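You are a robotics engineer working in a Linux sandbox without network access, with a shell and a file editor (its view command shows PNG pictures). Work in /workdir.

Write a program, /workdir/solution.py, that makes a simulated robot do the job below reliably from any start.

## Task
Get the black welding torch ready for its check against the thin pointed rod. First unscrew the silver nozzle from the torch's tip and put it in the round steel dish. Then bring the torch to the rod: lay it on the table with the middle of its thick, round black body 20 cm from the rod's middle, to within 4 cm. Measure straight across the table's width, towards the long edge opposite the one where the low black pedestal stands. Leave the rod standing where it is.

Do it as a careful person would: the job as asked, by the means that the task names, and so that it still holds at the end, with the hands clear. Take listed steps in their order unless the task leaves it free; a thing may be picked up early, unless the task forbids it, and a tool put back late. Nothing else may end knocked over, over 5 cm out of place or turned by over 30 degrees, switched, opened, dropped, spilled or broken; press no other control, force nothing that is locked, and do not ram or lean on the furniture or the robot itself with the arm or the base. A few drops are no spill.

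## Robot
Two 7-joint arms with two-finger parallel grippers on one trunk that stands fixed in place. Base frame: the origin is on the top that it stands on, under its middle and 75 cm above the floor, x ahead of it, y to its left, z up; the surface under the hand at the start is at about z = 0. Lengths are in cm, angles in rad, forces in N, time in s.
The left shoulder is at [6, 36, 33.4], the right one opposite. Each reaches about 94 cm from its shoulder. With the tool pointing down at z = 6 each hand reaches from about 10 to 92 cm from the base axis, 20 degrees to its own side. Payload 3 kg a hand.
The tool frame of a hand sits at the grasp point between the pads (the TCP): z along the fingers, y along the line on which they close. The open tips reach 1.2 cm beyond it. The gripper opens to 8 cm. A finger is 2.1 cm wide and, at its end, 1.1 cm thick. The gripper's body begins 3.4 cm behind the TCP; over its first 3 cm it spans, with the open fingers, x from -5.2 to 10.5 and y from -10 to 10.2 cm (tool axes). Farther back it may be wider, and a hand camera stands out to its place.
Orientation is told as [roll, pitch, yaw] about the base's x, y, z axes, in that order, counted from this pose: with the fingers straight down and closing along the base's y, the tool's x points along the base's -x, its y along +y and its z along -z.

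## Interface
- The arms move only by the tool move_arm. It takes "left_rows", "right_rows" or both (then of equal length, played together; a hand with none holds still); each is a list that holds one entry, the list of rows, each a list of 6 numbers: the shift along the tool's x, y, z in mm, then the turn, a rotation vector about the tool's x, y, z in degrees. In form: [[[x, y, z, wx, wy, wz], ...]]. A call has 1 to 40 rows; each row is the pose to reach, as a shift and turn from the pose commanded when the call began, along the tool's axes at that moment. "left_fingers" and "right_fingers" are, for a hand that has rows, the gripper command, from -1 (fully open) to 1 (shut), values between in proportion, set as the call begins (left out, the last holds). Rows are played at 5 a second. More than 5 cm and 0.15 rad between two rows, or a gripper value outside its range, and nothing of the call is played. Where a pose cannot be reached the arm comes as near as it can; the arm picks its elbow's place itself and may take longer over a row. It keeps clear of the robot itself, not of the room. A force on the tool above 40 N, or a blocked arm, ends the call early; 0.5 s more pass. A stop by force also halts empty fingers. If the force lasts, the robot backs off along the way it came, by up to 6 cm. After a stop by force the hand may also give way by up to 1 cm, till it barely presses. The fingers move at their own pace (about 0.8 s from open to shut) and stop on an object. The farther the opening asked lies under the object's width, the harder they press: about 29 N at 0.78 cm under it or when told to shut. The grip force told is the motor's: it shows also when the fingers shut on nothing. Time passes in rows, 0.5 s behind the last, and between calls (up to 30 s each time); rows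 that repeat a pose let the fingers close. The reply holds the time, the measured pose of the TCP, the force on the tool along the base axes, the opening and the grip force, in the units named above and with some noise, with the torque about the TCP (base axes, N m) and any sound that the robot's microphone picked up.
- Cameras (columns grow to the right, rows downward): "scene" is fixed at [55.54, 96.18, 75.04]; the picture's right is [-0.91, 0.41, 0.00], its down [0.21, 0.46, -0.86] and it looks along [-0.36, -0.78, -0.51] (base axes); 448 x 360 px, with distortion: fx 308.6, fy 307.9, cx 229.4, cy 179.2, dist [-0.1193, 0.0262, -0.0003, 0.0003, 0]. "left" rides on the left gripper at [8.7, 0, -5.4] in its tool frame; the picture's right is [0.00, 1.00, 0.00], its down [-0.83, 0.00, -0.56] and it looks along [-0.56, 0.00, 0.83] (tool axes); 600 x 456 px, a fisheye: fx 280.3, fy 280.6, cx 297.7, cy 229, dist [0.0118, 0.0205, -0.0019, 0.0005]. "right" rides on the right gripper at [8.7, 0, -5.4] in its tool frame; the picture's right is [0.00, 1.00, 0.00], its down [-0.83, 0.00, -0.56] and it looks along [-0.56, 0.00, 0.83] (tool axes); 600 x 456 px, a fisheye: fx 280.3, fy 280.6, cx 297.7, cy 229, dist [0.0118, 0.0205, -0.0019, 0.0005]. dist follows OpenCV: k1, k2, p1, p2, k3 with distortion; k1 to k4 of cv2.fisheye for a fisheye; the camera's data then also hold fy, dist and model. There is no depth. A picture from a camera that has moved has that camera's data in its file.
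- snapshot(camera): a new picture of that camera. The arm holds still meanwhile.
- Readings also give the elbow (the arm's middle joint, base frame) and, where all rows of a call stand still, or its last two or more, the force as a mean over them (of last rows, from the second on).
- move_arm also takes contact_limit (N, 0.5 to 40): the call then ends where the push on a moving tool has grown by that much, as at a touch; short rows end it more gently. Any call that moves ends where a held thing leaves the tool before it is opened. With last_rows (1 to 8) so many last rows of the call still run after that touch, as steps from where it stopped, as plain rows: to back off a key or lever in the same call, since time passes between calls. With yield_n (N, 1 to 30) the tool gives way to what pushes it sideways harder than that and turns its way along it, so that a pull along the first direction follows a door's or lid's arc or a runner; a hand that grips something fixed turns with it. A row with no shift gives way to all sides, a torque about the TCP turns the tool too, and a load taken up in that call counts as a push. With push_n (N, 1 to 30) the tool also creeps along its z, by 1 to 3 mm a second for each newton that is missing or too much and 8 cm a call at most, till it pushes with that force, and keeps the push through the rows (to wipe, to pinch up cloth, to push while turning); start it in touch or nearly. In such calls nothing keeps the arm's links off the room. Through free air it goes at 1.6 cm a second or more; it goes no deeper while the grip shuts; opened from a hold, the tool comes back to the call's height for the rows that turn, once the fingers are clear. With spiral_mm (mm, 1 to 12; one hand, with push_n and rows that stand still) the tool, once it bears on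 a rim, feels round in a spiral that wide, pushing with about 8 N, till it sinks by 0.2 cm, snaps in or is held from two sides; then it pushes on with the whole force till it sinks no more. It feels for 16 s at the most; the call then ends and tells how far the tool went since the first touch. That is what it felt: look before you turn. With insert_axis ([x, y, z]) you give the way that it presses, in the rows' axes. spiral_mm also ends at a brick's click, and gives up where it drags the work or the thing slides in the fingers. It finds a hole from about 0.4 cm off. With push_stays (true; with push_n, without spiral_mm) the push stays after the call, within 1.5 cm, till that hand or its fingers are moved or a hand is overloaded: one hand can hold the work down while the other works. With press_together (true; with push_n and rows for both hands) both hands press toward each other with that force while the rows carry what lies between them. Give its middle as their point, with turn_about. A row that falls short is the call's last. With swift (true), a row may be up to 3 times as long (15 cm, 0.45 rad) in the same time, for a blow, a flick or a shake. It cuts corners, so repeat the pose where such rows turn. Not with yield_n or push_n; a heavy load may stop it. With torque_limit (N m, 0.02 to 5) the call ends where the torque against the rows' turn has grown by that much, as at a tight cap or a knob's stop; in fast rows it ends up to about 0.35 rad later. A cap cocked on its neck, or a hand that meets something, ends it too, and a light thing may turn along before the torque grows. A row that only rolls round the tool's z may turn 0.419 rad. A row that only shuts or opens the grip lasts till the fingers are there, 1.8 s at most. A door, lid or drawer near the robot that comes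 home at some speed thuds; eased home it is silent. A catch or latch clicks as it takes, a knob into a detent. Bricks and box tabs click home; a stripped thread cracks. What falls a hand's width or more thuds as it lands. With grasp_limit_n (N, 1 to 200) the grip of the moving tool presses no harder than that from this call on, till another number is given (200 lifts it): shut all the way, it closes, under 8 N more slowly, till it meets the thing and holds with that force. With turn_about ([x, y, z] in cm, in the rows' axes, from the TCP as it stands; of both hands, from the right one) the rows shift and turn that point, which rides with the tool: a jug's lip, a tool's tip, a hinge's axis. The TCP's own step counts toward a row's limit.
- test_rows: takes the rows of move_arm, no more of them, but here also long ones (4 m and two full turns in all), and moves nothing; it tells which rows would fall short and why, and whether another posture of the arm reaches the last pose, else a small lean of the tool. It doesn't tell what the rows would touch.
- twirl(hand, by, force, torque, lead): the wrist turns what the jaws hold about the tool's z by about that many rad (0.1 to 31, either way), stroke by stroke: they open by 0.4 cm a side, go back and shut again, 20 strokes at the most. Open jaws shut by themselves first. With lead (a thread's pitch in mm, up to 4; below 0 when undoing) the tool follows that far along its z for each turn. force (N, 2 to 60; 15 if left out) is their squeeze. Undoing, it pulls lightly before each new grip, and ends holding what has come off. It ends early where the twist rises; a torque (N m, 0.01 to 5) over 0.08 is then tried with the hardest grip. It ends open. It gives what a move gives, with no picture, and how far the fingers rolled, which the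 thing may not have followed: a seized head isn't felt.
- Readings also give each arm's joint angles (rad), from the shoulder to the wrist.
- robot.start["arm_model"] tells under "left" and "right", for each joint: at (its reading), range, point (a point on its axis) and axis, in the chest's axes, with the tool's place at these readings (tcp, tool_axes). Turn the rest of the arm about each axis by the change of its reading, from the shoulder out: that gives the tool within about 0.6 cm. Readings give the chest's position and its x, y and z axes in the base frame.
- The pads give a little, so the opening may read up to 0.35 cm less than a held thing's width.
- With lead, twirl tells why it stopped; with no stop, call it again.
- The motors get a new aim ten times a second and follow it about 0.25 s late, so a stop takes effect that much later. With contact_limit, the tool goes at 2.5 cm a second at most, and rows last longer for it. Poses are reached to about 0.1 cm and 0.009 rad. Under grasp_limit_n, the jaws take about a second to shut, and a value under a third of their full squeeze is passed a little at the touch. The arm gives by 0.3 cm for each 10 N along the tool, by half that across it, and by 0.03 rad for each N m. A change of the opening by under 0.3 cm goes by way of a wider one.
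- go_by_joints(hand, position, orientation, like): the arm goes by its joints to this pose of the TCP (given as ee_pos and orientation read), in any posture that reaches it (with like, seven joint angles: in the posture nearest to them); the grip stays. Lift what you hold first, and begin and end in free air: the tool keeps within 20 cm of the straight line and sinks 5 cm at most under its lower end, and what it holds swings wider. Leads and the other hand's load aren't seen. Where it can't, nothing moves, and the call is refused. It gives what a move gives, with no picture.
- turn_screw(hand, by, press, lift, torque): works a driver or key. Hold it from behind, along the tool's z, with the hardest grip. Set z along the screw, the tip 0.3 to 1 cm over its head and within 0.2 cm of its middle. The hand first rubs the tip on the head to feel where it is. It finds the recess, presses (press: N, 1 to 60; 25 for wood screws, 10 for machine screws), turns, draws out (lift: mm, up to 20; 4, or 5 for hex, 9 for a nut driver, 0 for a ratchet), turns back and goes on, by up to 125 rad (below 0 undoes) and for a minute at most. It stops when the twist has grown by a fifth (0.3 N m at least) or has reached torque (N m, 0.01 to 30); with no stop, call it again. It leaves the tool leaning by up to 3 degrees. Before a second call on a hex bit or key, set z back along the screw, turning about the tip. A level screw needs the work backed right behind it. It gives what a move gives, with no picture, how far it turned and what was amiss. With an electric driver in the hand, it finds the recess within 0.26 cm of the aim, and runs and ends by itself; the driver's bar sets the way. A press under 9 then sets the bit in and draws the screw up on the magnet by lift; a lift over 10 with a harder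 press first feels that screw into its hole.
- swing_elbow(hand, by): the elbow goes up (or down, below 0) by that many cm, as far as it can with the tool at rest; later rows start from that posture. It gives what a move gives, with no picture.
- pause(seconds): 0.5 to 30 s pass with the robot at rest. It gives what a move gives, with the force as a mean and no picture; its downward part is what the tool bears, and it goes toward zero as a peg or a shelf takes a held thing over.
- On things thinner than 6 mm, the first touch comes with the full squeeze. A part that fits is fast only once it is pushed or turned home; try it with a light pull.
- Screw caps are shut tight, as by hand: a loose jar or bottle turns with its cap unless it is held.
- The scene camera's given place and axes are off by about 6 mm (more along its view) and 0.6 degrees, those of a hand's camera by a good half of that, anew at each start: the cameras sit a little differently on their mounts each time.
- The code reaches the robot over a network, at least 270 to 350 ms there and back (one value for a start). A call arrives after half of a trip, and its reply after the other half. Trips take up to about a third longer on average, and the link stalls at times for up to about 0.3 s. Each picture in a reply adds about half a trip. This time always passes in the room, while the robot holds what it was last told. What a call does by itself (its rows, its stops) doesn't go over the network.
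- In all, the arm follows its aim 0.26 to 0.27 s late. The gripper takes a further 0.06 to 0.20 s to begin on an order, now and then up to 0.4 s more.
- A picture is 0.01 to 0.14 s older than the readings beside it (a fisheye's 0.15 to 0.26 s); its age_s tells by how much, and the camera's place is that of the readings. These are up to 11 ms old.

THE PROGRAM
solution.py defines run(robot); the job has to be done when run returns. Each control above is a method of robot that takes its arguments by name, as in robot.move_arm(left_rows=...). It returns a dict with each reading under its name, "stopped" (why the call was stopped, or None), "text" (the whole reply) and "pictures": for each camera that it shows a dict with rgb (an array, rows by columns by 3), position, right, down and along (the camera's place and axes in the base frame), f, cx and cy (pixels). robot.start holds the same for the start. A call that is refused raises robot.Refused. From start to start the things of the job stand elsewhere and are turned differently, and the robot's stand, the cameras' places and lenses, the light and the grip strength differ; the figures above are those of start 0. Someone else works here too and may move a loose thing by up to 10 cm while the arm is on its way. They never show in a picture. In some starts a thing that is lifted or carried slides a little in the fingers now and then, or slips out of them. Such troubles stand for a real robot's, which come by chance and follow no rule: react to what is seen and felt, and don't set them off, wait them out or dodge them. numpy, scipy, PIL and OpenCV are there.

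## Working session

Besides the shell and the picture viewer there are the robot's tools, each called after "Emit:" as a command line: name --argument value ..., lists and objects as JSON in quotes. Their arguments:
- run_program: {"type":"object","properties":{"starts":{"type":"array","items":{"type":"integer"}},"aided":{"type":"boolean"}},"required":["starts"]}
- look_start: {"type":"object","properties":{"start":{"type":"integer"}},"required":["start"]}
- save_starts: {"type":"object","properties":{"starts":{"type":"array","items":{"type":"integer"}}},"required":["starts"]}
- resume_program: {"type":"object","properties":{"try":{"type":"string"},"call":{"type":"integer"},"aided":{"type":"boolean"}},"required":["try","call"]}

Start 0 reads:
clock: 0.0
left_ee_pos: [65.08, 19.61, 29.83]
left_orientation: [0.0, 0.0, 0.0]
left_force: [0.2, 0.4, -0.5]
left_moment: [-0.01, -0.04, -0.01]
left_gripper_width: 7.98
left_grip_force: 0.1
left_joint angles: [0.192, 0.225, 0.084, 1.864, -0.021, 1.052, 0.286]
left_elbow: [20.81, 32.36, 62.36]
right_ee_pos: [49.85, -24.59, 30.34]
right_orientation: [-0.002, 0.0, 0.002]
right_force: [0.2, 0.9, -0.2]
right_moment: [0.03, 0.02, 0.0]
right_gripper_width: 8.0
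right_grip_force: 0.1
right_joint angles: [-0.08, -0.262, 0.325, 2.423, 0.099, 0.97, 0.176]
right_elbow: [5.63, -33.54, 66.08]
chest position: [0.0, 0.0, 33.4]
chest axes: [[1.0, 0.0004, 0.0], [-0.0004, 1.0, 0.0], [0.0, 0.0, 1.0]]
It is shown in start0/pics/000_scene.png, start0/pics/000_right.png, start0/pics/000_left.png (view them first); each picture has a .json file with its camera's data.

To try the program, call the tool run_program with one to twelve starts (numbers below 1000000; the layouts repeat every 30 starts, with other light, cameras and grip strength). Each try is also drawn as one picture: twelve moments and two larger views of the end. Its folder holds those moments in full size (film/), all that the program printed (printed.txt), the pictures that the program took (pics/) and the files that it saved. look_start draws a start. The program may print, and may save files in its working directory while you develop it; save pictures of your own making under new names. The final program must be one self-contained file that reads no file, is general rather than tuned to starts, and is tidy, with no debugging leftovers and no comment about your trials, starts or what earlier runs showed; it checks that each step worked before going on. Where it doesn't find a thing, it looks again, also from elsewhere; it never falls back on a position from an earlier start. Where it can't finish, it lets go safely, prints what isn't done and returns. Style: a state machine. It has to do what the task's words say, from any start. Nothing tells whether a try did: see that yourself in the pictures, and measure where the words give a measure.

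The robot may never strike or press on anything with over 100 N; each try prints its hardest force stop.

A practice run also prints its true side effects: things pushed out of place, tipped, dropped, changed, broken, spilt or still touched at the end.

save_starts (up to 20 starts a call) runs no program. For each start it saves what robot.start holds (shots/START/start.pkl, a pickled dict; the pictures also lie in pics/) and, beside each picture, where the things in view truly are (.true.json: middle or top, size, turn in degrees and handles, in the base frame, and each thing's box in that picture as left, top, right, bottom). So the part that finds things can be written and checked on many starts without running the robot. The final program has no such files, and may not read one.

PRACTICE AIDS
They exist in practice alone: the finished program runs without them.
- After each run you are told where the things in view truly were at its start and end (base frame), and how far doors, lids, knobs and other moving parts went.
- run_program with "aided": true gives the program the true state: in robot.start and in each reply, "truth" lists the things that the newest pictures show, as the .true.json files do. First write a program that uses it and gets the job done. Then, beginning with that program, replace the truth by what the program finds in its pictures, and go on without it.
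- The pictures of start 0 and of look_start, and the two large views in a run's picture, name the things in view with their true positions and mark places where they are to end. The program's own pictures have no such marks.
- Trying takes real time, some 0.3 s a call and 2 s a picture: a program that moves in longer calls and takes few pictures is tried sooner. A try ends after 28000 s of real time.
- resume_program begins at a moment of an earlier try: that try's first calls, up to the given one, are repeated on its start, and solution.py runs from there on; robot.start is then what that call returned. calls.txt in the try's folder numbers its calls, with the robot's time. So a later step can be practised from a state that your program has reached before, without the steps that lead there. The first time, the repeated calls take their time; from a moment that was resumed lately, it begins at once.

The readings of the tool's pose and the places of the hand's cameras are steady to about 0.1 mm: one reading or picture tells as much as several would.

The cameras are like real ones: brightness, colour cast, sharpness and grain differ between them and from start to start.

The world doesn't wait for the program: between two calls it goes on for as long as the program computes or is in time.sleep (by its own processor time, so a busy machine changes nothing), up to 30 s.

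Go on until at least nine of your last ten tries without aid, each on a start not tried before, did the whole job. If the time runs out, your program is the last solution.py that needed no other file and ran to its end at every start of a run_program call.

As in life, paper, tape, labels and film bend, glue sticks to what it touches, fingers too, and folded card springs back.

```bash
cd /workdir; ls -laR . | head -50; cat start0/pics/*.json; nproc; python3 -c "import cv2, scipy, numpy; print(cv2.__version__, scipy.__version__, numpy.__version__)"
```

```text
.:
total 16
drwxr-xr-x  4 agent agent 4096 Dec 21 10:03 .
drwxr-xr-x 22 root  root  4096 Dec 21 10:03 ..
drwxr-xr-x  2 agent agent 4096 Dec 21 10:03 pics
drwxr-xr-x  3 agent agent 4096 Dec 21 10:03 start0

./pics:
total 8
drwxr-xr-x 2 agent agent 4096 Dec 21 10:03 .
drwxr-xr-x 4 agent agent 4096 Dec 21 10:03 ..

./start0:
total 12
drwxr-xr-x 3 agent agent 4096 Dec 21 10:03 .
drwxr-xr-x 4 agent agent 4096 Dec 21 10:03 ..
drwxr-xr-x 2 agent agent 4096 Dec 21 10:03 pics

./start0/pics:
total 848
drwxr-xr-x 2 agent agent   4096 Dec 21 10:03 .
drwxr-xr-x 3 agent agent   4096 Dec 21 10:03 ..
-rw-r--r-- 1 agent agent    266 Jan  1  1970 000_left.json
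-rw-r--r-- 1 agent agent 313786 Jan  1  1970 000_left.png
-rw-r--r-- 1 agent agent    268 Jan  1  1970 000_right.json
-rw-r--r-- 1 agent agent 313781 Jan  1  1970 000_right.png
-rw-r--r-- 1 agent agent    273 Jan  1  1970 000_scene.json
-rw-r--r-- 1 agent agent 216218 Jan  1  1970 000_scene.png
{"position": [56.37, 19.58, 35.16], "right": [-0.0018, 1.0, 0.001], "down": [0.8268, 0.001, 0.5624], "along": [0.5624, 0.0018, -0.8268], "f": 280.3, "cx": 297.7, "cy": 229.0, "fy": 280.6, "dist": [0.0118, 0.0205, -0.0019, 0.0005], "model": "fisheye", "age_s": 0.219}{"position": [41.13, -24.65, 35.72], "right": [-0.0019, 1.0, -0.0002], "down": [0.8267, 0.0017, 0.5627], "along": [0.5626, 0.0009, -0.8267], "f": 280.3, "cx": 297.7, "cy": 229.0, "fy": 280.6, "dist": [0.0118, 0.0205, -0.0019, 0.0005], "model": "fisheye", "age_s": 0.2}{"position": [55.54, 96.18, 75.04], "right": [-0.9101, 0.4143, 0.0], "down": [0.2108, 0.463, -0.8609], "along": [-0.3567, -0.7836, -0.5087], "f": 308.6, "cx": 229.4, "cy": 179.2, "fy": 307.9, "dist": [-0.1193, 0.0262, -0.0003, 0.0003, 0], "model": "radial", "age_s": 0.019}2
4.12.0 1.16.1 2.3.5
```

View /workdir/start0/pics/000_scene.png

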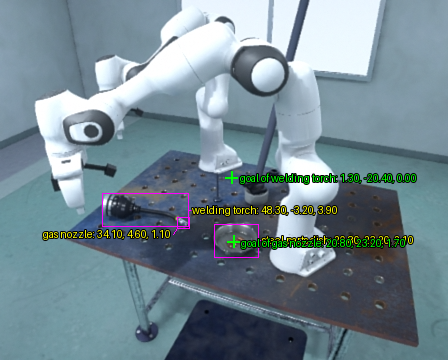

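View /workdir/start0/pics/000_right.png

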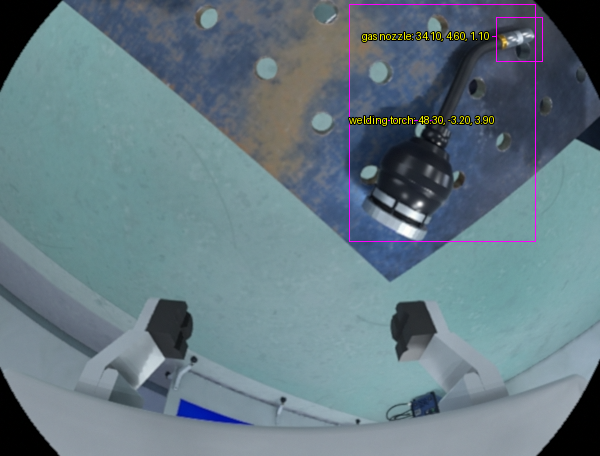

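View /workdir/start0/pics/000_left.png

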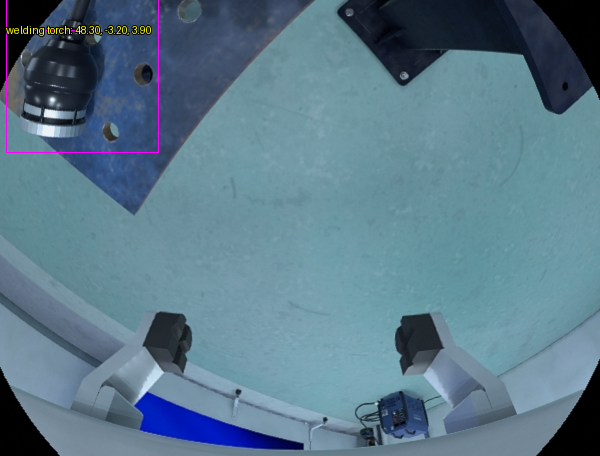

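Emit:
save_starts --starts '[0,1,2,3,4,5,6,7,8,9,10,11,12,13,14,15,16,17,18,19]'

```text
shots/0: start.pkl, pics/000_scene.true.json, pics/000_right.true.json, pics/000_left.true.json
shots/1: start.pkl, pics/000_scene.true.json, pics/000_right.true.json, pics/000_left.true.json
shots/2: start.pkl, pics/000_scene.true.json, pics/000_right.true.json, pics/000_left.true.json
shots/3: start.pkl, pics/000_scene.true.json, pics/000_right.true.json, pics/000_left.true.json
shots/4: start.pkl, pics/000_scene.true.json, pics/000_right.true.json, pics/000_left.true.json
shots/5: start.pkl, pics/000_scene.true.json, pics/000_right.true.json, pics/000_left.true.json
shots/6: start.pkl, pics/000_scene.true.json, pics/000_right.true.json, pics/000_left.true.json
shots/7: start.pkl, pics/000_scene.true.json, pics/000_right.true.json, pics/000_left.true.json
shots/8: start.pkl, pics/000_scene.true.json, pics/000_right.true.json, pics/000_left.true.json
shots/9: start.pkl, pics/000_scene.true.json, pics/000_right.true.json, pics/000_left.true.json
shots/10: start.pkl, pics/000_scene.true.json, pics/000_right.true.json, pics/000_left.true.json
shots/11: start.pkl, pics/000_scene.true.json, pics/000_right.true.json, pics/000_left.true.json
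shots/12: start.pkl, pics/000_scene.true.json, pics/000_right.true.json, pics/000_left.true.json
shots/13: start.pkl, pics/000_scene.true.json, pics/000_right.true.json, pics/000_left.true.json
shots/14: start.pkl, pics/000_scene.true.json, pics/000_right.true.json, pics/000_left.true.json
shots/15: start.pkl, pics/000_scene.true.json, pics/000_right.true.json, pics/000_left.true.json
shots/16: start.pkl, pics/000_scene.true.json, pics/000_right.true.json, pics/000_left.true.json
shots/17: start.pkl, pics/000_scene.true.json, pics/000_right.true.json, pics/000_left.true.json
shots/18: start.pkl, pics/000_scene.true.json, pics/000_right.true.json, pics/000_left.true.json
shots/19: start.pkl, pics/000_scene.true.json, pics/000_right.true.json, pics/000_left.true.json
```

```bash
cd /workdir; ls -R shots | head -40; ls pics | head; cat shots/0/*.true.json shots/0/pics/*.true.json 2>/dev/null
```

```text
shots:
0
1
10
11
12
13
14
15
16
17
18
19
2
3
4
5
6
7
8
9

shots/0:
pics
start.pkl

shots/0/pics:
000_left.json
000_left.png
000_left.true.json
000_right.json
000_right.png
000_right.true.json
000_scene.json
000_scene.png
000_scene.true.json

shots/1:
pics
start.pkl
{"time_s": 0.0, "things": [{"name": "welding torch", "centre": [48.3, -3.2, 3.9], "size": [21.4, 9.8, 32.8], "yaw": 26.0, "tilt": 92, "foot_top_z": [-4.1, 11.8], "box": [6, -86, 158, 152]}, {"name": "gas nozzle", "centre": [34.1, 4.6, 1.1], "size": [2.0, 2.0, 5.2], "yaw": 26.0, "tilt": 92, "foot_top_z": [-0.2, 2.3]}, {"name": "steel parts dish", "centre": [20.8, 23.2, 2.1], "size": [15.0, 14.6, 4.2], "yaw": 100.0, "tilt": 0, "foot_top_z": [0.0, 4.2]}, {"name": "welding table top", "top": [7.1, 7.1, 0.0], "size": [116.0, 76.0], "yaw": -45.0}]}{"time_s": 0.0, "things": [{"name": "welding torch", "centre": [48.3, -3.2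, 3.9], "size": [21.4, 9.8, 32.8], "yaw": 26.0, "tilt": 92, "foot_top_z": [-4.1, 11.8], "box": [349, 4, 535, 241]}, {"name": "gas nozzle", "centre": [34.1, 4.6, 1.1], "size": [2.0, 2.0, 5.2], "yaw": 26.0, "tilt": 92, "foot_top_z": [-0.2, 2.3], "box": [496, 17, 542, 61]}, {"name": "steel parts dish", "centre": [20.8, 23.2, 2.1], "size": [15.0, 14.6, 4.2], "yaw": 100.0, "tilt": 0, "foot_top_z": [0.0, 4.2]}, {"name": "welding table top", "top": [7.1, 7.1, 0.0], "size": [116.0, 76.0], "yaw": -45.0}]}{"time_s": 0.0, "things": [{"name": "welding torch", "centre": [48.3, -3.2, 3.9], "size": [21.4, 9.8, 32.8], "yaw": 26.0, "tilt": 92, "foot_top_z": [-4.1, 11.8], "box": [102, 193, 188, 226]}, {"name": "gas nozzle", "centre": [34.1, 4.6, 1.1], "size": [2.0, 2.0, 5.2], "yaw": 26.0, "tilt": 92, "foot_top_z": [-0.2, 2.3], "box": [177, 217, 189, 228]}, {"name": "steel parts dish", "centre": [20.8, 23.2, 2.1], "size": [15.0, 14.6, 4.2], "yaw": 100.0, "tilt": 0, "foot_top_z": [0.0, 4.2], "box": [214, 224, 258, 257]}, {"name": "welding table top", "top": [7.1, 7.1, 0.0], "size": [116.0, 76.0], "yaw": -45.0}]}
```

Emit:
save_starts --starts '[20,21,22,23,24,25,26,27,28,29]'

```text
shots/20: start.pkl, pics/000_scene.true.json, pics/000_right.true.json, pics/000_left.true.json
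shots/21: start.pkl, pics/000_scene.true.json, pics/000_right.true.json, pics/000_left.true.json
shots/22: start.pkl, pics/000_scene.true.json, pics/000_right.true.json, pics/000_left.true.json
shots/23: start.pkl, pics/000_scene.true.json, pics/000_right.true.json, pics/000_left.true.json
shots/24: start.pkl, pics/000_scene.true.json, pics/000_right.true.json, pics/000_left.true.json
shots/25: start.pkl, pics/000_scene.true.json, pics/000_right.true.json, pics/000_left.true.json
shots/26: start.pkl, pics/000_scene.true.json, pics/000_right.true.json, pics/000_left.true.json
shots/27: start.pkl, pics/000_scene.true.json, pics/000_right.true.json, pics/000_left.true.json
shots/28: start.pkl, pics/000_scene.true.json, pics/000_right.true.json, pics/000_left.true.json
shots/29: start.pkl, pics/000_scene.true.json, pics/000_right.true.json, pics/000_left.true.json
```

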